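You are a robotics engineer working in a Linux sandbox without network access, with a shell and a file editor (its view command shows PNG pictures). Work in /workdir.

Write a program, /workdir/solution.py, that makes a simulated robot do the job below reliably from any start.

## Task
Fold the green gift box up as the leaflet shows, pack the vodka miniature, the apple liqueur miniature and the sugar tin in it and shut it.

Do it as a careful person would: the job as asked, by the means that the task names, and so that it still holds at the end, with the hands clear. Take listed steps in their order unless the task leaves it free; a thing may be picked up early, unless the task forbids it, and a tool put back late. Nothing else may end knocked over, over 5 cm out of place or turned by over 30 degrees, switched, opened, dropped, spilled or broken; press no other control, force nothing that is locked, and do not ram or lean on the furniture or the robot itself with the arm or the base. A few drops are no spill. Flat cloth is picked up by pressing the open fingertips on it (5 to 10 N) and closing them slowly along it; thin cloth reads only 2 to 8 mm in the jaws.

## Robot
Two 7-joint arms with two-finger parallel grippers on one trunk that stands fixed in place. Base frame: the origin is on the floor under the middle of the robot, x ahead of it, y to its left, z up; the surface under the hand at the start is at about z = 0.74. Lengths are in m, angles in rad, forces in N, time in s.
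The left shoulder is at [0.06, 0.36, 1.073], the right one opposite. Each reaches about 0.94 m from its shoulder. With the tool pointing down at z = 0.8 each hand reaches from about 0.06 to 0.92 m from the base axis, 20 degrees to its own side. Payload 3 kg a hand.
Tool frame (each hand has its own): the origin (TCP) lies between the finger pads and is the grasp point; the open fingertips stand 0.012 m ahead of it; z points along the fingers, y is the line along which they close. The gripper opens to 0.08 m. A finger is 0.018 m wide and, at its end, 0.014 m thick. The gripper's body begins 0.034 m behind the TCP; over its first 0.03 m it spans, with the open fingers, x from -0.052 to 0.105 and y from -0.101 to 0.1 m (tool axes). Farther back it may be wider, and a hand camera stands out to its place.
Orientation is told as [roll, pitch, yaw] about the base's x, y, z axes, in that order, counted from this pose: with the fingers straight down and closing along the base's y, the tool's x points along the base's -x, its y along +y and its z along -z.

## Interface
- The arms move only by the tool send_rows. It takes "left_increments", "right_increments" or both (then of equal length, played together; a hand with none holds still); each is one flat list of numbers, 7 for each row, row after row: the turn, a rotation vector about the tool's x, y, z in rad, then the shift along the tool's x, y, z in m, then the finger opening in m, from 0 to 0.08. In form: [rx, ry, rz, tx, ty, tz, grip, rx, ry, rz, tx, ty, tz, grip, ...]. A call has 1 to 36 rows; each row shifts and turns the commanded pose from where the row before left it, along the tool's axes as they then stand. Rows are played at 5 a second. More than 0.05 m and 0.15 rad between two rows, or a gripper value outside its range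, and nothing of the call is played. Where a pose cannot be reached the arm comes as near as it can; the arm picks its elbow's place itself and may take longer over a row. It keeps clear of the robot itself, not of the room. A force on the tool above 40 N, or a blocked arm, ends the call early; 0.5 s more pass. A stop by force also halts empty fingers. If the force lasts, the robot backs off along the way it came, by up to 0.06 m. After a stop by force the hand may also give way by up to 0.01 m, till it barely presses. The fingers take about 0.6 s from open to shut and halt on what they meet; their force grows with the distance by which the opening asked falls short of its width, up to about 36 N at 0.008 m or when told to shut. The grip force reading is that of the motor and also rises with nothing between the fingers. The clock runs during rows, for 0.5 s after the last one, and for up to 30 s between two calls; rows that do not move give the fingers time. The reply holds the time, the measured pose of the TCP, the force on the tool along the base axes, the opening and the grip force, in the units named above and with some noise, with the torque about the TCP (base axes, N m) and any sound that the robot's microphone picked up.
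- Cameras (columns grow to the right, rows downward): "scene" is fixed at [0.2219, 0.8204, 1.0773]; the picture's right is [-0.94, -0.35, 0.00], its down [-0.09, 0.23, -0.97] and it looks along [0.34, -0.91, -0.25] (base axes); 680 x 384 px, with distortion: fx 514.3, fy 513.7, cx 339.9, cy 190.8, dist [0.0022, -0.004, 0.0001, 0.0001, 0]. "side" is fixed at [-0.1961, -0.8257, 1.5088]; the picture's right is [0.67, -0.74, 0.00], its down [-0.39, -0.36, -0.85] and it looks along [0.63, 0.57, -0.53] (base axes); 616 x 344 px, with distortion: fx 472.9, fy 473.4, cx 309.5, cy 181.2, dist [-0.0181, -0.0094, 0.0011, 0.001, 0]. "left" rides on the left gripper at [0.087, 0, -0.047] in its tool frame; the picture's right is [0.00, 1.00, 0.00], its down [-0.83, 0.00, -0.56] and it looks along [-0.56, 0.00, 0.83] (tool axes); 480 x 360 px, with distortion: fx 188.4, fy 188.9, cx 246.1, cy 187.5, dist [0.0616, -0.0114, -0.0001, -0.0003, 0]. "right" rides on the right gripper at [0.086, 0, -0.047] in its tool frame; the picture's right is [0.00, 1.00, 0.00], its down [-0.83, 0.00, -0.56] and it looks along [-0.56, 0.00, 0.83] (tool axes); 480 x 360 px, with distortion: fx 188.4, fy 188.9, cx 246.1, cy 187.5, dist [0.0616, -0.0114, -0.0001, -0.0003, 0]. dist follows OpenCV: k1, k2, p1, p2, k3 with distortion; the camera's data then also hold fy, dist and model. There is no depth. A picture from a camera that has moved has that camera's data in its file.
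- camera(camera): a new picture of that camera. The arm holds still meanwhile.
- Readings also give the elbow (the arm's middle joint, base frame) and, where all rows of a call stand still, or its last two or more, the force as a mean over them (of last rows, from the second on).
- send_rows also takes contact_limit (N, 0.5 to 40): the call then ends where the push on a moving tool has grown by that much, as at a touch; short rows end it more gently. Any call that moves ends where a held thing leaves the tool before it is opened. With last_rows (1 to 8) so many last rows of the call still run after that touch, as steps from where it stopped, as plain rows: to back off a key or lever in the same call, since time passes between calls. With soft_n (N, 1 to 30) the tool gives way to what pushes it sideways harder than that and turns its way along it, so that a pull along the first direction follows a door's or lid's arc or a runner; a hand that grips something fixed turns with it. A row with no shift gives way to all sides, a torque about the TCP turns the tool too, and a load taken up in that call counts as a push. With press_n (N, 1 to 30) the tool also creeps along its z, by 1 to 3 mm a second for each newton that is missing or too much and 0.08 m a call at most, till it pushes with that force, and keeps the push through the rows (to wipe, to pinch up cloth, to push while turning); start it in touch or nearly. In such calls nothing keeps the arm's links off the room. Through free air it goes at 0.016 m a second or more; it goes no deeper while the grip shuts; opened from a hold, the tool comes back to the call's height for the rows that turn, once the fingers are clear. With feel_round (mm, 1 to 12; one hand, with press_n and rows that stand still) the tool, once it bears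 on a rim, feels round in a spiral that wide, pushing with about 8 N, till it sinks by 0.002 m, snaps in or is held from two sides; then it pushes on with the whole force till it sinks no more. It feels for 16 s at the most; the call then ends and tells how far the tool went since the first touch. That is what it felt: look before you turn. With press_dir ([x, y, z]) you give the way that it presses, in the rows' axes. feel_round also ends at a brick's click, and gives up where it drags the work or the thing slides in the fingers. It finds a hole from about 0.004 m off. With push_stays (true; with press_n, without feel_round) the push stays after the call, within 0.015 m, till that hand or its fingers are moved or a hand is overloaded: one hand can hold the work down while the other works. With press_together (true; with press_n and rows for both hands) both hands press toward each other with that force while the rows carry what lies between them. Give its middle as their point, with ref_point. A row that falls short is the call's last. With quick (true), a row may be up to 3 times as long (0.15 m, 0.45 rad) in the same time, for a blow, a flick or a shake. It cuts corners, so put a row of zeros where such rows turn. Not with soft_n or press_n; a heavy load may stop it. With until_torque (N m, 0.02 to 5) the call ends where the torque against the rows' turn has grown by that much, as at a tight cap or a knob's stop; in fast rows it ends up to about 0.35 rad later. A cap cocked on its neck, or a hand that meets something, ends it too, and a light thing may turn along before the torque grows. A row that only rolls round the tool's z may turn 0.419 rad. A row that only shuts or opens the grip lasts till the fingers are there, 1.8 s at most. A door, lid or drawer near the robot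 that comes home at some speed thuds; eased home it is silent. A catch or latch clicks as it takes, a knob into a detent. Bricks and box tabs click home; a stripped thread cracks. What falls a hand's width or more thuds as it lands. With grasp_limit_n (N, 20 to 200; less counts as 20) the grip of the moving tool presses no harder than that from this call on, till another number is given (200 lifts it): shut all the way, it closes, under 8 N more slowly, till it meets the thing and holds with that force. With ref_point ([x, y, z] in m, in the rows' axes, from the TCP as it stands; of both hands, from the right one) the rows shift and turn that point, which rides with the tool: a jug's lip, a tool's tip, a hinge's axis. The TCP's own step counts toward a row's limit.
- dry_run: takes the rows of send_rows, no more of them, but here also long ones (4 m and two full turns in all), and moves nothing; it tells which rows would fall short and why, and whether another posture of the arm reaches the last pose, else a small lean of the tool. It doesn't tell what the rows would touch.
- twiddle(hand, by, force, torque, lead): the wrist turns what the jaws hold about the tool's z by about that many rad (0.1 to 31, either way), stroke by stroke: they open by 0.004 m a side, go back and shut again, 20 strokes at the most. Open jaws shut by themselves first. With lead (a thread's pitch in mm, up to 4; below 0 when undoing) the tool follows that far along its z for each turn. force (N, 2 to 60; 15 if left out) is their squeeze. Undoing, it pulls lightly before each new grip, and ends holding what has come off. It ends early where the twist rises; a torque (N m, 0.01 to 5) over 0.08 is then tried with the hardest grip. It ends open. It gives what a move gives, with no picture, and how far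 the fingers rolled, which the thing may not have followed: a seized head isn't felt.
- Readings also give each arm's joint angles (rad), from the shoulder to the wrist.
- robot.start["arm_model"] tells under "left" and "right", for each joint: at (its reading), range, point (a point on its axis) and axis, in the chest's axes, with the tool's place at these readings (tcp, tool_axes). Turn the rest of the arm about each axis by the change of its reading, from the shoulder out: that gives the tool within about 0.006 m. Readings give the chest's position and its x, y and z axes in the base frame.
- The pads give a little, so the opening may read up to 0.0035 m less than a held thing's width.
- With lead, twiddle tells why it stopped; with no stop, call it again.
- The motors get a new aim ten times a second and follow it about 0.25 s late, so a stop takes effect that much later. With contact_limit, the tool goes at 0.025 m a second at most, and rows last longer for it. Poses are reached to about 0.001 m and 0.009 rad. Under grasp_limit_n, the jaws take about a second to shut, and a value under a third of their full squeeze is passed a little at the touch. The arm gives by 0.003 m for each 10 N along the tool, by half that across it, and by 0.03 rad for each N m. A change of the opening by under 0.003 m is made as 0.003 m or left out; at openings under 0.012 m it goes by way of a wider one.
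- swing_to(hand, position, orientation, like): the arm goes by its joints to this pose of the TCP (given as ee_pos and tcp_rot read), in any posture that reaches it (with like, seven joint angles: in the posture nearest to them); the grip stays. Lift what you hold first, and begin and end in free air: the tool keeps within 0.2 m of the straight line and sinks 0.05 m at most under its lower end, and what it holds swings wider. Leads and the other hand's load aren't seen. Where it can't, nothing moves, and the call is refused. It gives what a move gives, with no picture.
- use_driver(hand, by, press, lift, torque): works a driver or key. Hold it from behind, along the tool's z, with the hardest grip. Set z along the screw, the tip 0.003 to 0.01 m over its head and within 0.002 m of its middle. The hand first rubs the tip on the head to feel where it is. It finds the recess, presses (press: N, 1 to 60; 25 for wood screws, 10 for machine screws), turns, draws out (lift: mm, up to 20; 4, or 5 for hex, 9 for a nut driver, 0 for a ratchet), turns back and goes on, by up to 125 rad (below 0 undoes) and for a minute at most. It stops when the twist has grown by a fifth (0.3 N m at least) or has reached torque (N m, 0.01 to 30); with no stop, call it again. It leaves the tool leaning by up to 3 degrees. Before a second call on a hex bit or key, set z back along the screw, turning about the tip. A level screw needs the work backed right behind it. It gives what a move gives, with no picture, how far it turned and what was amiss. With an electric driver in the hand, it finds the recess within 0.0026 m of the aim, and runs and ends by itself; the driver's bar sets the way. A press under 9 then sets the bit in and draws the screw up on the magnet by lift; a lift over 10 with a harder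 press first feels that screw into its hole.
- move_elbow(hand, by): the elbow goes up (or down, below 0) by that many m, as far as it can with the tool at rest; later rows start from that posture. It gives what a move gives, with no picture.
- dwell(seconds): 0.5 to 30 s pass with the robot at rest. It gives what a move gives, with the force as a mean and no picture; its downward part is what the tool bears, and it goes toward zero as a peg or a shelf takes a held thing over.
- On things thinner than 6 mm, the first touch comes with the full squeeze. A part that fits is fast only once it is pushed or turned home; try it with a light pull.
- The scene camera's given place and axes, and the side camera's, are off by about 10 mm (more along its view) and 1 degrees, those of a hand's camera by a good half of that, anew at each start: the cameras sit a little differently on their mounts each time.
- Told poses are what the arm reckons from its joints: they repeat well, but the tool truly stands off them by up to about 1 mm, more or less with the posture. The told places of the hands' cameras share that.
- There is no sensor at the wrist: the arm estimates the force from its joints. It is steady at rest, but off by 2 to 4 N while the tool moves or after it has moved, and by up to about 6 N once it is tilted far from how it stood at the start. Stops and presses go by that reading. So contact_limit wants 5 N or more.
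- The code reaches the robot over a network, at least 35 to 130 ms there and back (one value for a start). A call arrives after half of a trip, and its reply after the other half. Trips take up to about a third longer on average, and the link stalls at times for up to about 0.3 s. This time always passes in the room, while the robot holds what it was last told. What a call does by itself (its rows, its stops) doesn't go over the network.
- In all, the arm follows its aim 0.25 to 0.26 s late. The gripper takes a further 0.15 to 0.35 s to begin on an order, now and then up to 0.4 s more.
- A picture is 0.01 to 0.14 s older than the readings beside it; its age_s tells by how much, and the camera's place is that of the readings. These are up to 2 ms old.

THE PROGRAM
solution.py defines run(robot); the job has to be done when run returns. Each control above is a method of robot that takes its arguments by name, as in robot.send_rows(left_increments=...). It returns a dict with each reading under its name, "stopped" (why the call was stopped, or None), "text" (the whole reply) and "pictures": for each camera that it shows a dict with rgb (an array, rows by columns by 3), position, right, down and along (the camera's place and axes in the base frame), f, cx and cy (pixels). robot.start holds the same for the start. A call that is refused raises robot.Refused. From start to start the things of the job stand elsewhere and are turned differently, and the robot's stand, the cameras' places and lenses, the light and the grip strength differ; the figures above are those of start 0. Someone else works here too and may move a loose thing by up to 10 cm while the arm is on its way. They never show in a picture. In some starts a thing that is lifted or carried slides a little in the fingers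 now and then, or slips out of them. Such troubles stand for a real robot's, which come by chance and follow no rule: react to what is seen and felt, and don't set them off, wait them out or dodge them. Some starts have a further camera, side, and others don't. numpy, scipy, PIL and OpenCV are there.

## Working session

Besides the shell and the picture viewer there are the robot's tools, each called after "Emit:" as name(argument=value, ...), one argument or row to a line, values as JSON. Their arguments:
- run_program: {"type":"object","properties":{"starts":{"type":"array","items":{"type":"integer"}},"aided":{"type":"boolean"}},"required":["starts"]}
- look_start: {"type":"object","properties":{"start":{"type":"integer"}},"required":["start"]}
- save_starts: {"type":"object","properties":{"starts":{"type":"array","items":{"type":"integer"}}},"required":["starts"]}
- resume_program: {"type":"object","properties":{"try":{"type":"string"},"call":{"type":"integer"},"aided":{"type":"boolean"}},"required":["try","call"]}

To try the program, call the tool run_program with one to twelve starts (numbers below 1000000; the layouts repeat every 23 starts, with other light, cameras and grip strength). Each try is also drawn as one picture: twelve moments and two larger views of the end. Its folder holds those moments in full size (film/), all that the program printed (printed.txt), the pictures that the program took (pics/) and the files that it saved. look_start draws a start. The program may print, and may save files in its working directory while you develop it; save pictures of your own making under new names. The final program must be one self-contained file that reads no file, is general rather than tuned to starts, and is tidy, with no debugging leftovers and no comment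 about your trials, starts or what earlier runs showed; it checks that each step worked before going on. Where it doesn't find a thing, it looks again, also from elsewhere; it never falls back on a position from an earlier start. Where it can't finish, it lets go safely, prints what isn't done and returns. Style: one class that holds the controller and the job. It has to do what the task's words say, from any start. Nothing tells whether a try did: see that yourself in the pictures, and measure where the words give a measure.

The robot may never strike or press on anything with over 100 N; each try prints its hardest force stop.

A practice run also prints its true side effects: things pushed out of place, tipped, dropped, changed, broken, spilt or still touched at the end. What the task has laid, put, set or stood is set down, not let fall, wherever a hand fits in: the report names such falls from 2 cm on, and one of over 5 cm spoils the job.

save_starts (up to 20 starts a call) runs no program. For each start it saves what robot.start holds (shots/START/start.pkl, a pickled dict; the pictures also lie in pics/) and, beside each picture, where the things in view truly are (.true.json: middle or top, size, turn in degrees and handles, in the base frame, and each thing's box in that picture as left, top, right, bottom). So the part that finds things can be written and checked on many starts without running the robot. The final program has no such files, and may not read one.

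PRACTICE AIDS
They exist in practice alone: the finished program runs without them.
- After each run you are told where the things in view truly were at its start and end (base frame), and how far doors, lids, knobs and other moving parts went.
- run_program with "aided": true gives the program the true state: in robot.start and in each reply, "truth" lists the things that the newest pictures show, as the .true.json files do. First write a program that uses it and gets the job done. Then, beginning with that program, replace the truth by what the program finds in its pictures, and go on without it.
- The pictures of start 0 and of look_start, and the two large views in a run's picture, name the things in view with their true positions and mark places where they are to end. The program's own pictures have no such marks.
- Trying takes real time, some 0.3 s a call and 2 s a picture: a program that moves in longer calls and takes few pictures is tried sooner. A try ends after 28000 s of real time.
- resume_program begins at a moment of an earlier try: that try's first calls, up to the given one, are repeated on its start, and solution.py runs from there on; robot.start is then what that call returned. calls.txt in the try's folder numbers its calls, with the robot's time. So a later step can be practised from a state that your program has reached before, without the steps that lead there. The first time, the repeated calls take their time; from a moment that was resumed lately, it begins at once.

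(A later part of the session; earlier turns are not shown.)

```bash
cd /workdir && cat dev/vis.py
```

```text
import re
from collections import namedtuple
from functools import partial
from itertools import product

import numpy as np
import cv2
from scipy.spatial import cKDTree
from scipy.spatial.transform import Rotation

HANDS = ('left', 'right')
SIDES = (-1, 1)
TABLE = 740.0
DOWN = np.diag([-1.0, 1.0, -1.0])


# ---------------------------------------------------------------------- poses (mm and degrees)

def turn(axis, degrees):
    return cv2.Rodrigues(np.radians(degrees) * np.asarray(axis, float))[0]


def rx(degrees):
    return turn((1, 0, 0), degrees)


def ry(degrees):
    return turn((0, 1, 0), degrees)


def rz(degrees):
    return turn((0, 0, 1), degrees)


def pose(place, axes=np.eye(3), point=(0, 0, 0)):
    """The pose with these axes that has its own `point` at `place`."""
    T = np.eye(4)
    T[:3, :3] = axes
    T[:3, 3] = np.asarray(place, float) - axes @ np.asarray(point, float)
    return T


def hinge(point, axes):
    return pose(point, axes, point)


def shift(x=0.0, y=0.0, z=0.0):
    return pose((x, y, z))


def on_table(x, y, yaw):
    return pose((x, y, TABLE), rz(yaw))


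def yaw_of(T):
    return np.degrees(np.arctan2(T[1, 0], T[0, 0]))


def raised(T, z):
    return shift(z=max(z - T[2, 3], 0)) @ T


def moved(T, points):
    return np.asarray(points, float) @ T[:3, :3].T + T[:3, 3]


def inverse(T):
    return np.linalg.inv(T)


def twist(A, B):
    return Rotation.from_matrix(A[:3, :3].T @ B[:3, :3]).as_rotvec()


def blend(A, B, s):
    return pose(A[:3, 3] + s * (B[:3, 3] - A[:3, 3]), A[:3, :3] @ Rotation.from_rotvec(s * twist(A, B)).as_matrix())


def polar(degrees):
    return np.array([np.cos(np.radians(degrees)), np.sin(np.radians(degrees))])


def wrap(degrees):
    return (degrees + 180) % 360 - 180


def steps(a, b, size):
    return np.linspace(a, b, int(np.ceil(abs(b - a) / size)) + 1)


def at_height(points, z):
    return np.c_[points, np.broadcast_to(z, len(points))]


def hand_of(side):
    return 'right' if side > 0 else 'left'


def outward(side, lean=0.0):
    """Jaws across the box, camera and lean toward this side."""
    return ry(side * lean) @ rz(90 + 90 * side) @ DOWN


ALONG = rz(90) @ DOWN


# ---------------------------------------------------------------------- the blank
# Its frame: the origin under the middle of the floor panel, x to the right, y toward the lid. The card is 3 mm thick.

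def both(half):
    return half + [(-x, y) for x, y in half[::-1]]


def across(half):
    return [(x, -y) for x, y in half] + half[::-1]


def cut_blank():
    """Each panel's parent, a point on its crease, the crease's axis and its outline, counter-clockwise."""
    ear = [(100, 65.4), (154, 65.4), (157.5, 69), (157.5, 107), (132, 120.7), (100, 122.6)]
    wing = [(92, 128), (100, 128.8), (110, 133.3), (119, 139.9), (128.7, 150.6), (136.6, 161.6), (146.4, 178.5), (146.4, 218.7), (92, 238.1)]
    panels = {'base': (None, (0, 0), (1, 0), both([(103.4, -61.6), (103.4, 61.6)])),
              'front': ('base', (0, -61.6), (-1, 0), both([(100, -124.4), (100, -61.6)])),
              'back': ('base', (0, 61.6), (1, 0), both([(100, 61.6), (100, 124.6)])),
              'lid': ('back', (0, 124.6), (1, 0), both([(92, 124.6), (92, 243.9)])),
              'tuck': ('lid', (0, 243.9), (1, 0), both([(88.3, 243.9), (88.3, 282), (86, 289), (81.5, 294.5), (75, 298.7), (67, 300.5)]))}
    for side in (1, -1):
        name = hand_of(side) + ' '
        for part, parent, crease, outline in (
                ('back ear', 'back', 100, ear),
                ('front ear', 'front', 100, [(x, -y) for x, y in ear[::-1]]),
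                ('wall', 'base', 103.4, across([(103.4, 63.3), (166.3, 63.3)])),
                ('top', name + 'wall', 166.3, across([(166.3, 59.2), (173.1, 59.2)])),
                ('inner', name + 'top', 173.1, across([(173.1, 59.2), (234.2, 55.9)])),
                ('wing', 'lid', 92, wing)):
            panels[name + part] = (parent, (side * crease, 0), (0, -side), [(side * x, y) for x, y in outline[::side]])
    return panels


PANELS = cut_blank()
NAMES = list(PANELS)
PLACE = ('x', 'y', 'yaw')
MOUNTS = {h: [f'{h} camera {i}' for i in range(6)] for h in HANDS}


def panel_poses(shape):
    """Where each panel's flat coordinates lie in the box's frame, with the creases at these angles."""
    poses = {}
    for name, (parent, point, axis, _) in PANELS.items():
        poses[name] = poses[parent] @ hinge((*point, 1.5), turn((*axis, 0), shape.get(name, 0))) if parent else np.eye(4)
    return poses


def placed(shape):
    return on_table(*(shape[k] for k in PLACE)) @ np.array(list(panel_poses(shape).values()))


def sides_of(outline):
    """The corners of a convex outline, its sides and their outward normals."""
    corners = np.array(outline, float)
    sides = np.roll(corners, -1, axis=0) - corners
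    return corners, sides, sides[:, ::-1] * (1, -1) / np.linalg.norm(sides, axis=1)[:, None]


BOUNDS = [(normals.T, (corners * normals).sum(1)) for corners, _, normals in (sides_of(p[3]) for p in PANELS.values())]


def within(panel, points, margin=0.0):
    normals, offsets = BOUNDS[panel]
    return (points @ normals - offsets < margin).all(-1)


def rim_points():
    """Points round each panel: the panel, the place, the outward normal and the panel beyond (-1 at a cut edge)."""
    rim = []
    for i, (name, (parent, _, _, outline)) in enumerate(PANELS.items()):
        joined = [j for j, other in enumerate(NAMES) if other == parent or PANELS[other][0] == name]
        holes = [[(x + u, y + v) for u, v in both([(2.4, 12.9), (2.4, -12.9)])] for x in (-96.8, 96.8) for y in (-32.6, 32.6)] if not parent else []
        for corner, side, normal in (edge for loop in [outline] + holes for edge in zip(*sides_of(loop))):
            count = max(round(np.linalg.norm(side) / 5), 1)
            for point in corner + np.outer((np.arange(count) + 0.5) / count, side):
                rim.append((i, point, normal, next((j for j in joined if within(j, point + 0.3 * normal)), -1)))
    return [np.array(column) for column in zip(*rim)]


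RIM_PANEL, RIM_POINT, RIM_NORMAL, RIM_BEYOND = rim_points()


# ---------------------------------------------------------------------- seeing the box

def eye_of(view, shape):
    """The camera's pose, with its mount as calibrated."""
    mount = np.array([shape.get(k, 0.0) for k in MOUNTS.get(view['name'], range(6))])
    return view['pose'] @ pose(mount[:3], turn(mount[3:], 1))


def project(view, eye, points):
    local = (points - eye[:3, 3]) @ eye[:3, :3]
    flat = local[..., :2] / np.maximum(local[..., 2:], 2)
    r2 = np.minimum((flat ** 2).sum(-1, keepdims=True), 3)
    return flat * (1 + view['dist'][0] * r2 + view['dist'][1] * r2 ** 2) * view['focal'] + view['centre']


def sample(image, pixels):
    return cv2.remap(image, pixels.astype(np.float32), None, cv2.INTER_LINEAR, borderMode=cv2.BORDER_REPLICATE)


def in_frame(view, pixels, margin=4):
    return ((pixels > margin) & (pixels < np.array(view['green'].shape[::-1]) - 1 - margin)).all(-1)


def hand_parts(width):
    """Boxes round the parts of a hand in its tool frame, the camera last."""
    parts = [((-32, -103, -110), (32, 103, -33)), ((-56, -92, -420), (56, 92, -100)), ((-54, -30, -92), (-30, 30, -42))]
    for s in SIDES:
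        parts += [((-11, s * (width / 2 - 2), -15), (11, s * (width / 2 + 17), 13)), ((-12, s * (width / 2 + 3), -34), (12, s * (width / 2 + 28), -12))]
    return np.sort(parts + [((30, -20, -95), (114, 20, -38))], axis=1)


def behind_hands(view, eye, points):
    """Which of these points a part of either hand hides."""
    hidden = np.zeros(len(points), bool)
    for hand, (T, width) in view['hands'].items():
        source = moved(inverse(T), eye[:3, 3])
        rays = moved(inverse(T), points) - source + 1e-9
        for part in hand_parts(width)[:-1 if hand == view['name'] else None]:
            ends = (part[:, None] - source) / rays
            hidden |= np.maximum(ends.min(0).max(1), 0) < np.minimum(ends.max(0).min(1), 1)
    return hidden


def edges_in(view, shape):
    """The card's edges that this view should show: panel, place on it, pixel, outward normal, and whether only green lies behind."""
    eye, poses = eye_of(view, shape), placed(shape)
    T, cut = poses[RIM_PANEL], RIM_BEYOND < 0
    source = np.einsum('ni,nij->nj', eye[:3, 3] - T[:, :3, 3], T[:, :3, :3])
    out = at_height(RIM_NORMAL, 0)
    along, sight = np.cross((0, 0, 1), out), source - at_height(RIM_POINT, 1.5)
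    sight /= np.linalg.norm(sight, axis=1)[:, None]
    away = np.cross(along, sight) * np.sign(sight[:, 2:])
    away /= np.linalg.norm(away, axis=1)[:, None] + 1e-9
    onward = np.einsum('nki,nkj,nj->ni', T[:, :3, :3], poses[RIM_BEYOND][:, :3, :3], out)
    local = at_height(RIM_POINT, 1.5) + 1.5 * np.where(cut[:, None], np.sign(sight) * (0, 0, 1), away)
    world = np.einsum('nij,nj->ni', T[:, :3, :3], local) + T[:, :3, 3]
    pixel = project(view, eye, world)
    tangent = project(view, eye, world + np.einsum('nij,nj->ni', T[:, :3, :3], along)) - pixel
    size = np.linalg.norm(tangent, axis=1) + 1e-9
    normal = tangent[:, ::-1] * (-1, 1) * np.sign(sight[:, 2:]) / size[:, None]
    keep = in_frame(view, pixel) & (cut | ((onward * away).sum(1) < -0.05)) & (np.abs(sight[:, 2]) > 0.1)
    keep[keep] = ~behind_hands(view, eye, world[keep])
    backed = np.zeros(len(keep), bool)
    for j, P in enumerate(poses):
        start = moved(inverse(P), eye[:3, 3])
        ray = moved(inverse(P), world) - start
        share = (1.5 - start[2]) / (ray[:, 2] + 1e-9)
        met = within(j, start[:2] + share[:, None] * ray[:, :2], 1.5) & (share > 0) & (RIM_PANEL != j) & (RIM_BEYOND != j)
        gap = (share - 1) * np.linalg.norm(ray, axis=1)
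        keep &= ~(met & (gap < 4))
        backed |= met
    backed &= ~(cut & ((out * sight).sum(1) * size > 0.4))
    return [a[keep] for a in (RIM_PANEL, local, pixel, normal, backed, np.minimum(size, 1))]


def find_edges(view, pixel, normal, backed, reach):
    """How far along each normal the green changes most like a card's edge, and how clearly."""
    offsets = np.arange(-reach - 2, reach + 3)
    line = pixel[:, None] + offsets[:, None] * normal[:, None]
    tangent = (normal[:, ::-1] * (1, -1))[:, None]
    profile = np.mean([sample(view['green'], line + t * tangent) for t in (-2.4, -1.2, 0, 1.2, 2.4)], axis=0)
    fall = profile[:, :-2] - profile[:, 2:]
    fall[backed] = np.abs(fall[backed])
    before, peak, after = fall[:, :-2], fall[:, 1:-1], fall[:, 2:]
    level = np.maximum(profile[:, :-4], profile[:, 4:])
    clear = np.clip((peak - 3) / (0.3 * np.maximum(level, 12)) - 0.3, 0, 1) * (peak >= before) * (peak > after) * (profile[:, :-4] > 7)
    best = (clear * np.exp(-(offsets[2:-2] / reach) ** 2)).argmax(1)[:, None]
    before, peak, after, clear = (np.take_along_axis(a, best, 1)[:, 0] for a in (before, peak, after, clear))
    return best[:, 0] - reach + np.clip((after - before) / np.maximum(2 * (2 * peak - before - after), 1e-6), -0.5, 0.5), clear


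Fit = namedtuple('Fit', 'shape share merit')


def fit(views, guess, doubt, reaches=(10, 7, 5, 3, 2, 2)):
    """Fits the values named in `doubt` to the edges in the views. Returns the shape, the share of edges found and a merit to rank fits by."""
    shape, keys = dict(guess), list(doubt)
    firmness = 1 / np.array([doubt[k] for k in keys]) ** 2
    for reach in reaches:
        nudged = [dict(shape, **{k: shape.get(k, 0) + 0.05}) for k in keys]
        poses = [placed(other) for other in nudged]
        rows = []
        for view in views:
            panel, local, pixel, normal, backed, size = edges_in(view, shape)
            if len(panel):
                slopes = [((project(view, eye_of(view, other), np.einsum('nij,nj->ni', P[panel, :3, :3], local) + P[panel, :3, 3]) - pixel) * normal).sum(1) / 0.05
                          for other, P in zip(nudged, poses)]
                rows.append((np.array(slopes).T, *find_edges(view, pixel, normal, backed, reach), size, backed))
        if not rows:
            return Fit(shape, 0.0, 0.0)
        slopes, offset, clear, size, backed = (np.concatenate(column) for column in zip(*rows))
        step = np.zeros(len(keys))
        for scale in np.geomspace(reach, max(reach / 8, 0.4), 8):
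            weight = 0.5 * clear * size / (1 + ((offset - slopes @ step) / (1.5 * scale)) ** 2) ** 2 / scale ** 2
            normal_matrix = slopes.T @ (slopes * weight[:, None]) + np.diag(firmness)
            step = np.linalg.solve(normal_matrix, slopes.T @ (weight * offset) - firmness * [shape.get(k, 0) - guess.get(k, 0) for k in keys])
        shape.update({k: shape.get(k, 0) + d for k, d in zip(keys, step)})
    found = size * ((clear > 0.3) & (np.abs(offset - slopes @ step) < 1.5))
    return Fit(shape, found[~backed].sum() / (size[~backed].sum() + 5), found @ np.where(backed, 0.7, 2) - size @ np.where(backed, 0.2, 1))


def make_view(name, picture, hands):
    rgb = np.asarray(picture['rgb'], np.float32)
    axes = Rotation.from_matrix(np.array([picture[k] for k in ('right', 'down', 'along')]).T).as_matrix()
    return {'name': name, 'hands': hands, 'rgb': rgb, 'green': cv2.GaussianBlur(rgb @ np.float32([-0.5, 1, -0.5]), (0, 0), 0.6),
            'pose': pose(np.array(picture['position']) * 1e3, axes), 'dist': picture.get('dist', (0, 0)),
            'focal': (picture['f'], picture.get('fy', picture['f'])), 'centre': (picture['cx'], picture['cy'])}


def climb(score, starts, strides, rounds=5):
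    """Pattern search from each start. Returns the highest score and where it is."""
    peaks = []
    for best in np.array(starts, float):
        top, halved = score(best), 0
        while halved < rounds:
            moves = np.diag(strides) / 2 ** halved
            value, trial = max(((score(t), t) for t in np.r_[best + moves, best - moves]), key=lambda pair: pair[0])
            top, best, halved = (value, trial, halved) if value > top else (top, best, halved + 1)
        peaks.append((top, best))
    return max(peaks, key=lambda pair: pair[0])


def silhouette(size, polygons):
    mask = np.zeros(size, np.uint8)
    for polygon in polygons:
        cv2.fillPoly(mask, [np.int32(np.clip(polygon, -2000, 2000) * 16)], 1, shift=4)
    return mask


def is_green(view):
    return view['green'] > 0.2 * view['rgb'][..., 1] + 3


def ground(view, eye, z=0.0):
    """For each block of 4 by 4 pixels, where its ray meets this height above the table, and whether it gets there past the hands."""
    rows, columns = (n // 4 for n in view['green'].shape)
    flat = bent = (np.indices((rows, columns))[::-1].reshape(2, -1).T * 4 + 1.5 - view['centre']) / view['focal']
    for _ in range(3):
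        r2 = (flat ** 2).sum(-1, keepdims=True)
        flat = bent / (1 + view['dist'][0] * r2 + view['dist'][1] * r2 ** 2)
    rays = at_height(flat, 1) @ eye[:3, :3].T
    points = eye[:3, 3] + rays * (TABLE + z - eye[2, 3]) / np.minimum(rays[:, 2:], -0.05)
    return points.reshape(rows, columns, 3), ~behind_hands(view, eye, points).reshape(rows, columns)


def blocks(mask):
    return cv2.resize(np.float32(mask), None, fx=0.25, fy=0.25, interpolation=cv2.INTER_AREA)


def outlines_of(shape):
    return [moved(T, at_height(PANELS[name][3], 1.5)) for name, T in panel_poses(shape).items()]


def search(views, shape, outlines, masks, xs, yaws, penalty=1.0):
    """The place and turn on the table at which these outlines cover the views' masks best."""
    points, cuts = np.concatenate(outlines), np.cumsum([len(o) for o in outlines])[:-1]
    eyes = [eye_of(view, shape) for view in views]
    gains = [blocks(mask) - penalty * blocks(~mask) * ground(view, eye)[1] for view, eye, mask in zip(views, eyes, masks)]

    def score(place):
        world = moved(on_table(*place), points)
        return sum((silhouette(gain.shape, np.split((project(view, eye, world) - 1.5) / 4, cuts)) * gain).sum()
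                   for view, eye, gain in zip(views, eyes, gains))

    starts = [max(((x, y, yaw) for x in xs for y in range(-360, 450, 60)), key=score) for yaw in yaws]
    return climb(score, starts, (32, 32, 12))[1]


def search_box(views, shape):
    place = search(views, shape, outlines_of(shape), [is_green(view) for view in views], range(300, 750, 80), range(-270, 90, 30))
    return dict(shape, **dict(zip(PLACE, place)))


def track(views, shape, loose, changed):
    """Follows the box and its loose creases to where the views show them. The changed creases may stand at any angle."""
    def best(fits):
        return max(fits, key=lambda other: other.merit)

    doubt = dict(x=10, y=10, yaw=3, **{name: 8 if name in changed else 2 for name in loose})
    result = fit(views, shape, doubt)
    if result.share < 0.55:
        result = best([result, fit(views, search_box(views, shape), doubt)])
    for name in changed:
        rival = best(fit(views, {**result.shape, name: angle}, {name: 10}, (6, 3, 2)) for angle in range(-6, 110, 12))
        if rival.merit > result.merit + 3:
            result = fit(views, rival.shape, doubt, (5, 3, 2, 2))
    return result


# ---------------------------------------------------------------------- seeing the table and the gifts

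def find_table(views, shape):
    """The table's frame: the origin at its near right corner, x away from the robot, y along its front edge."""
    eyes = [eye_of(view, shape) for view in views]
    lights = [np.where(ground(view, eye)[1].repeat(4, 0).repeat(4, 1) & ~is_green(view), np.log(view['rgb'].mean(-1) + 10), np.float32('nan'))
              for view, eye in zip(views, eyes)]

    def best_edge(frame, offsets, span):
        points = moved(frame, np.stack(np.broadcast_arrays(offsets[:, None], span, 0), -1))
        rises = 0
        for view, eye, light in zip(views, eyes, lights):
            pixels = project(view, eye, points)
            values = np.where(in_frame(view, pixels), sample(light, pixels), np.nan)
            rises = rises + np.nansum(np.clip(values[3:] - values[:-3], -0.6, 0.6), axis=1)
        return rises.max(), frame @ shift(x=(offsets[3:] + offsets[:-3])[rises.argmax()] / 2)

    fronts = [best_edge(on_table(0, 0, yaw), np.arange(130, 560, 4), np.arange(-600, 700, 10)) for yaw in steps(-30, 30, 0.5)]
    front = max(fronts, key=lambda pair: pair[0])[1]
    return best_edge(front @ pose((0, 0, 0), rz(90)), np.arange(-800, 100, 4), np.arange(-300, 0, 5))[1] @ pose((0, 0, 0), rz(-90))


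def table_colour(view, shape, table):
    points, clear = ground(view, eye_of(view, shape))
    x, y, _ = np.moveaxis(moved(inverse(table), points), -1, 0)
    return np.median(view['rgb'][2::4, 2::4][clear & (x > 20) & (x < 450) & (y > 20) & (blocks(is_green(view)) == 0)], axis=0)


def tinted(view, white, hues, saturation):
    hue, strength, value = cv2.split(cv2.cvtColor(cv2.GaussianBlur(view['rgb'], (0, 0), 0.7) / np.float32(white), cv2.COLOR_RGB2HSV))
    return (hue > hues[0]) & (hue < hues[1]) & (strength > saturation) & (value * strength * white.mean() > 14)


SHEET = pose((0, 0, 0), rz(-90) @ rx(70))


def find_leaflet(views, shape, whites):
    """The leaflet's frame, from its nine green drawings: the origin in the middle of its front foot, x toward its back."""
    rows = ((54, 52), (146, 28), (236, 42))
    drawings = [moved(SHEET @ shift(u, v), at_height(both([(half, -30), (half, 30)]), 0)) for u in (-137, 0, 137) for v, half in rows]
    masks = []
    for view in views:
        card = silhouette(view['green'].shape, [project(view, eye_of(view, shape), moved(placed(shape)[0], o)) for o in outlines_of(shape)])
        masks.append(tinted(view, whites[view['name']], (100, 170), 0.13) & (cv2.dilate(card, np.ones((7, 7))) == 0))
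    return on_table(*search(views, shape, drawings, masks, range(640, 1000, 25), range(-40, 41, 8), 0.3))


def prism(outline, low, high):
    return np.r_[at_height(outline, low), at_height(outline, high)]


Form = namedtuple('Form', 'body labels solid yaws width grips')
Gift = namedtuple('Gift', 'form hues saturation slot')
FLASK = prism(both([(21, -48), (21, 17), (16, 24), (7, 31)]), 1.5, 18.5)
DRUM = prism(23.5 * polar(np.arange(0, 360, 20)).T, 0, 19)
BOTTLE = Form(FLASK, [at_height(both([(18, -37), (18, 8.5)]), 20)], prism(both([(7, -48), (21, -48), (21, -26), (21, -4), (21, 17), (8, 48)]), 0, 20),
              range(0, 360, 45), 41.6, [pose((0, -6, 18), rz(yaw) @ DOWN) for yaw in (90, -90)])
TIN = Form(DRUM, [], DRUM, [0], 45.2, [pose((0, 0, 23), rz(yaw) @ DOWN) for yaw in range(0, 360, 15)])
GIFTS = {'vodka miniature': Gift(BOTTLE, (190, 235), 0.3, -1), 'apple liqueur miniature': Gift(BOTTLE, (70, 112), 0.45, 1),
         'sugar tin': Gift(TIN, (25, 55), 0.38, 0)}


def fit_gift(gift, views, shape, whites, posed, starts, strides):
    """The pose posed(*values) in which the gift covers its colour in the views best, or None if too little of it shows that colour."""
    eyes = [eye_of(view, shape) for view in views]
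    gains = [np.where(tinted(view, whites[view['name']], gift.hues, gift.saturation), 1, -0.5 * ground(view, eye)[1].repeat(4, 0).repeat(4, 1))
             for view, eye in zip(views, eyes)]

    def covered(values):
        T, pixels = posed(*values), []
        for view, eye, gain in zip(views, eyes, gains):
            body = silhouette(gain.shape, [cv2.convexHull(np.float32(project(view, eye, moved(T, gift.form.body))))[:, 0]])
            pixels.append(gain[body > silhouette(gain.shape, [project(view, eye, moved(T, label)) for label in gift.form.labels])])
        return np.concatenate(pixels)

    best = climb(lambda values: covered(values).sum(), starts, strides)[1]
    pixels = covered(best)
    return posed(*best) if (pixels > 0).sum() > 0.35 * len(pixels) + 20 else None


def find_gift(gift, views, shape, table, whites, z=0.0):
    """The pose of a gift that lies at this height above the table, or None."""
    spots = []
    for view in views:
        points = ground(view, eye_of(view, shape), z + 12)[0][blocks(tinted(view, whites[view['name']], gift.hues, gift.saturation)) > 0.4]
        x, y, _ = moved(inverse(table), points).T
        spots += list(points[(x > -20) & (x < 700) & (y > -20) & (y < 1300), :2])
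    if len(spots) < 4:
        return None
    spots = np.array(spots[::len(spots) // 500 + 1])
    near = np.linalg.norm(spots[:, None] - spots, axis=2) < np.ptp(gift.form.body[:, 1])
    middle = spots[near[near.sum(1).argmax()]].mean(0)
    centred = shift(y=-(gift.form.body[:, 1].max() + gift.form.body[:, 1].min()) / 2, z=z)
    return fit_gift(gift, views, shape, whites, lambda *place: on_table(*place) @ centred, [(*middle, yaw) for yaw in gift.form.yaws], (8, 8, 16))


# ---------------------------------------------------------------------- making room

HUB = shift(y=46)
SHOULDERS = {'left': np.array([60, 360, 1073]), 'right': np.array([60, -360, 1073])}
STAND = np.array([(165, y, TABLE) for y in range(-500, 500, 20)])
TENT = np.array([(x, y, 275 - 2.75 * abs(x - 100)) for x in steps(0, 200, 8) for y in steps(-212, 212, 18)])
TENT_FOOT = TENT[(TENT[:, 0] == 0) | (np.abs(TENT[:, 1]) == 212)]
GAP_MAP = 2 * cv2.distanceTransform(1 - silhouette((400, 400), [(np.array(p[3]) - HUB[:2, 3]) / 2 + 200 for p in PANELS.values()]), cv2.DIST_L2, 5)


def gaps(places, points):
    """How near the flat blank comes to these points with its hub at each of these places."""
    c, s = polar(places[:, 2])[..., None]
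    dx, dy = np.moveaxis(points[:, :2] - places[:, None, :2], -1, 0)
    row, column = np.clip(np.array([c * dy - s * dx, c * dx + s * dy]) / 2 + 200.5, 0, 399).astype(int)
    return GAP_MAP[row, column].min(1)


def along_route(route):
    return np.concatenate([np.linspace(a, b, int(np.abs((b - a) / (10, 10, 2)).max()) + 2) for a, b in zip(route, route[1:])])


def plan_route(start, table, leaflet, gifts):
    """The places of the hub on the way to where both arms work well, and the gifts that lie in that way."""
    room = np.r_[STAND, moved(leaflet, TENT_FOOT)]
    solids = {name: moved(T, GIFTS[name].form.solid) for name, T in gifts.items()}

    def overhang(places, points):
        corners = np.array([moved(inverse(table) @ on_table(*place), points) for place in places])
        return np.maximum(-corners[..., :2].min((1, 2)), 0)

    def bother(name):
        return 4 if GIFTS[name].slot else 1

    goals = np.array([(x, y, yaw) for x in range(420, 580, 8) for y in range(-60, 240, 10) for yaw in (-93, -90, -87, -84)], float)
    cost = (((goals - (510, 50, -89)) / (60, 90, 8)) ** 2).sum(1) + np.linalg.norm(goals[:, :2] - start[:2], axis=1) / 200
    cost += np.maximum(18 - gaps(goals, room), 0) + overhang(goals, at_height(both([(200, -135), (200, 0)]), 0))
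    for side in SIDES:
        wrists = np.array([moved(on_table(*place), (side * 200, -140, 0)) for place in goals]) - SHOULDERS[hand_of(side)]
        cost += np.maximum(300 - np.hypot(wrists[:, 0], wrists[:, 1]), 0) / 8
    goal = goals[np.argmin(cost + sum(bother(name) * (gaps(goals, solid) < 40) for name, solid in solids.items()))]

    def in_the_way(places):
        spaces = {name: gaps(places, solid) for name, solid in solids.items()}
        return [name for name, space in spaces.items() if space[1:].min() <= np.clip(space[0] - 3, 0, 10) or space[-1] < 40]

    def effort(route):
        places = along_route(route)
        space = gaps(places, room)
        return (sum(map(bother, in_the_way(places))) + max(min(space[0], 15) - space.min(), 0) + overhang(route[1:], DRUM * 5).max()
                + np.linalg.norm(np.diff(route[:, :2], axis=0), axis=1).sum() / 400 + len(route) / 10)

    pivots = [start[:2] + (x, y) for x in range(-120, 121, 20) for y in range(-100, 261, 20)]
    start = np.r_[start[:2], goal[2] + wrap(start[2] - goal[2])]
    route = min([np.array([start, goal])] + [np.array([start, (*p, start[2]), (*p, goal[2]), goal]) for p in pivots if p[1] < 260], key=effort)
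    return route, in_the_way(along_route(route))


def clearance(T, width, points):
    local = moved(inverse(T), points)
    return min(np.maximum(low - local, local - high).max(1).min() for low, high in hand_parts(width))


def strain(hand, T):
    """How far this pose lies outside what the arm reaches with ease, in mm and degrees."""
    x, y, z = moved(T, (0, 0, -207)) - SHOULDERS[hand]
    yaw = yaw_of(T @ pose((0, 0, 0), DOWN)) * (1 if hand == 'right' else -1)
    return max(305 - np.hypot(x, y), np.hypot(np.hypot(x, y) - 88, z) - 700, -60 - yaw, yaw - 170, 0)
```

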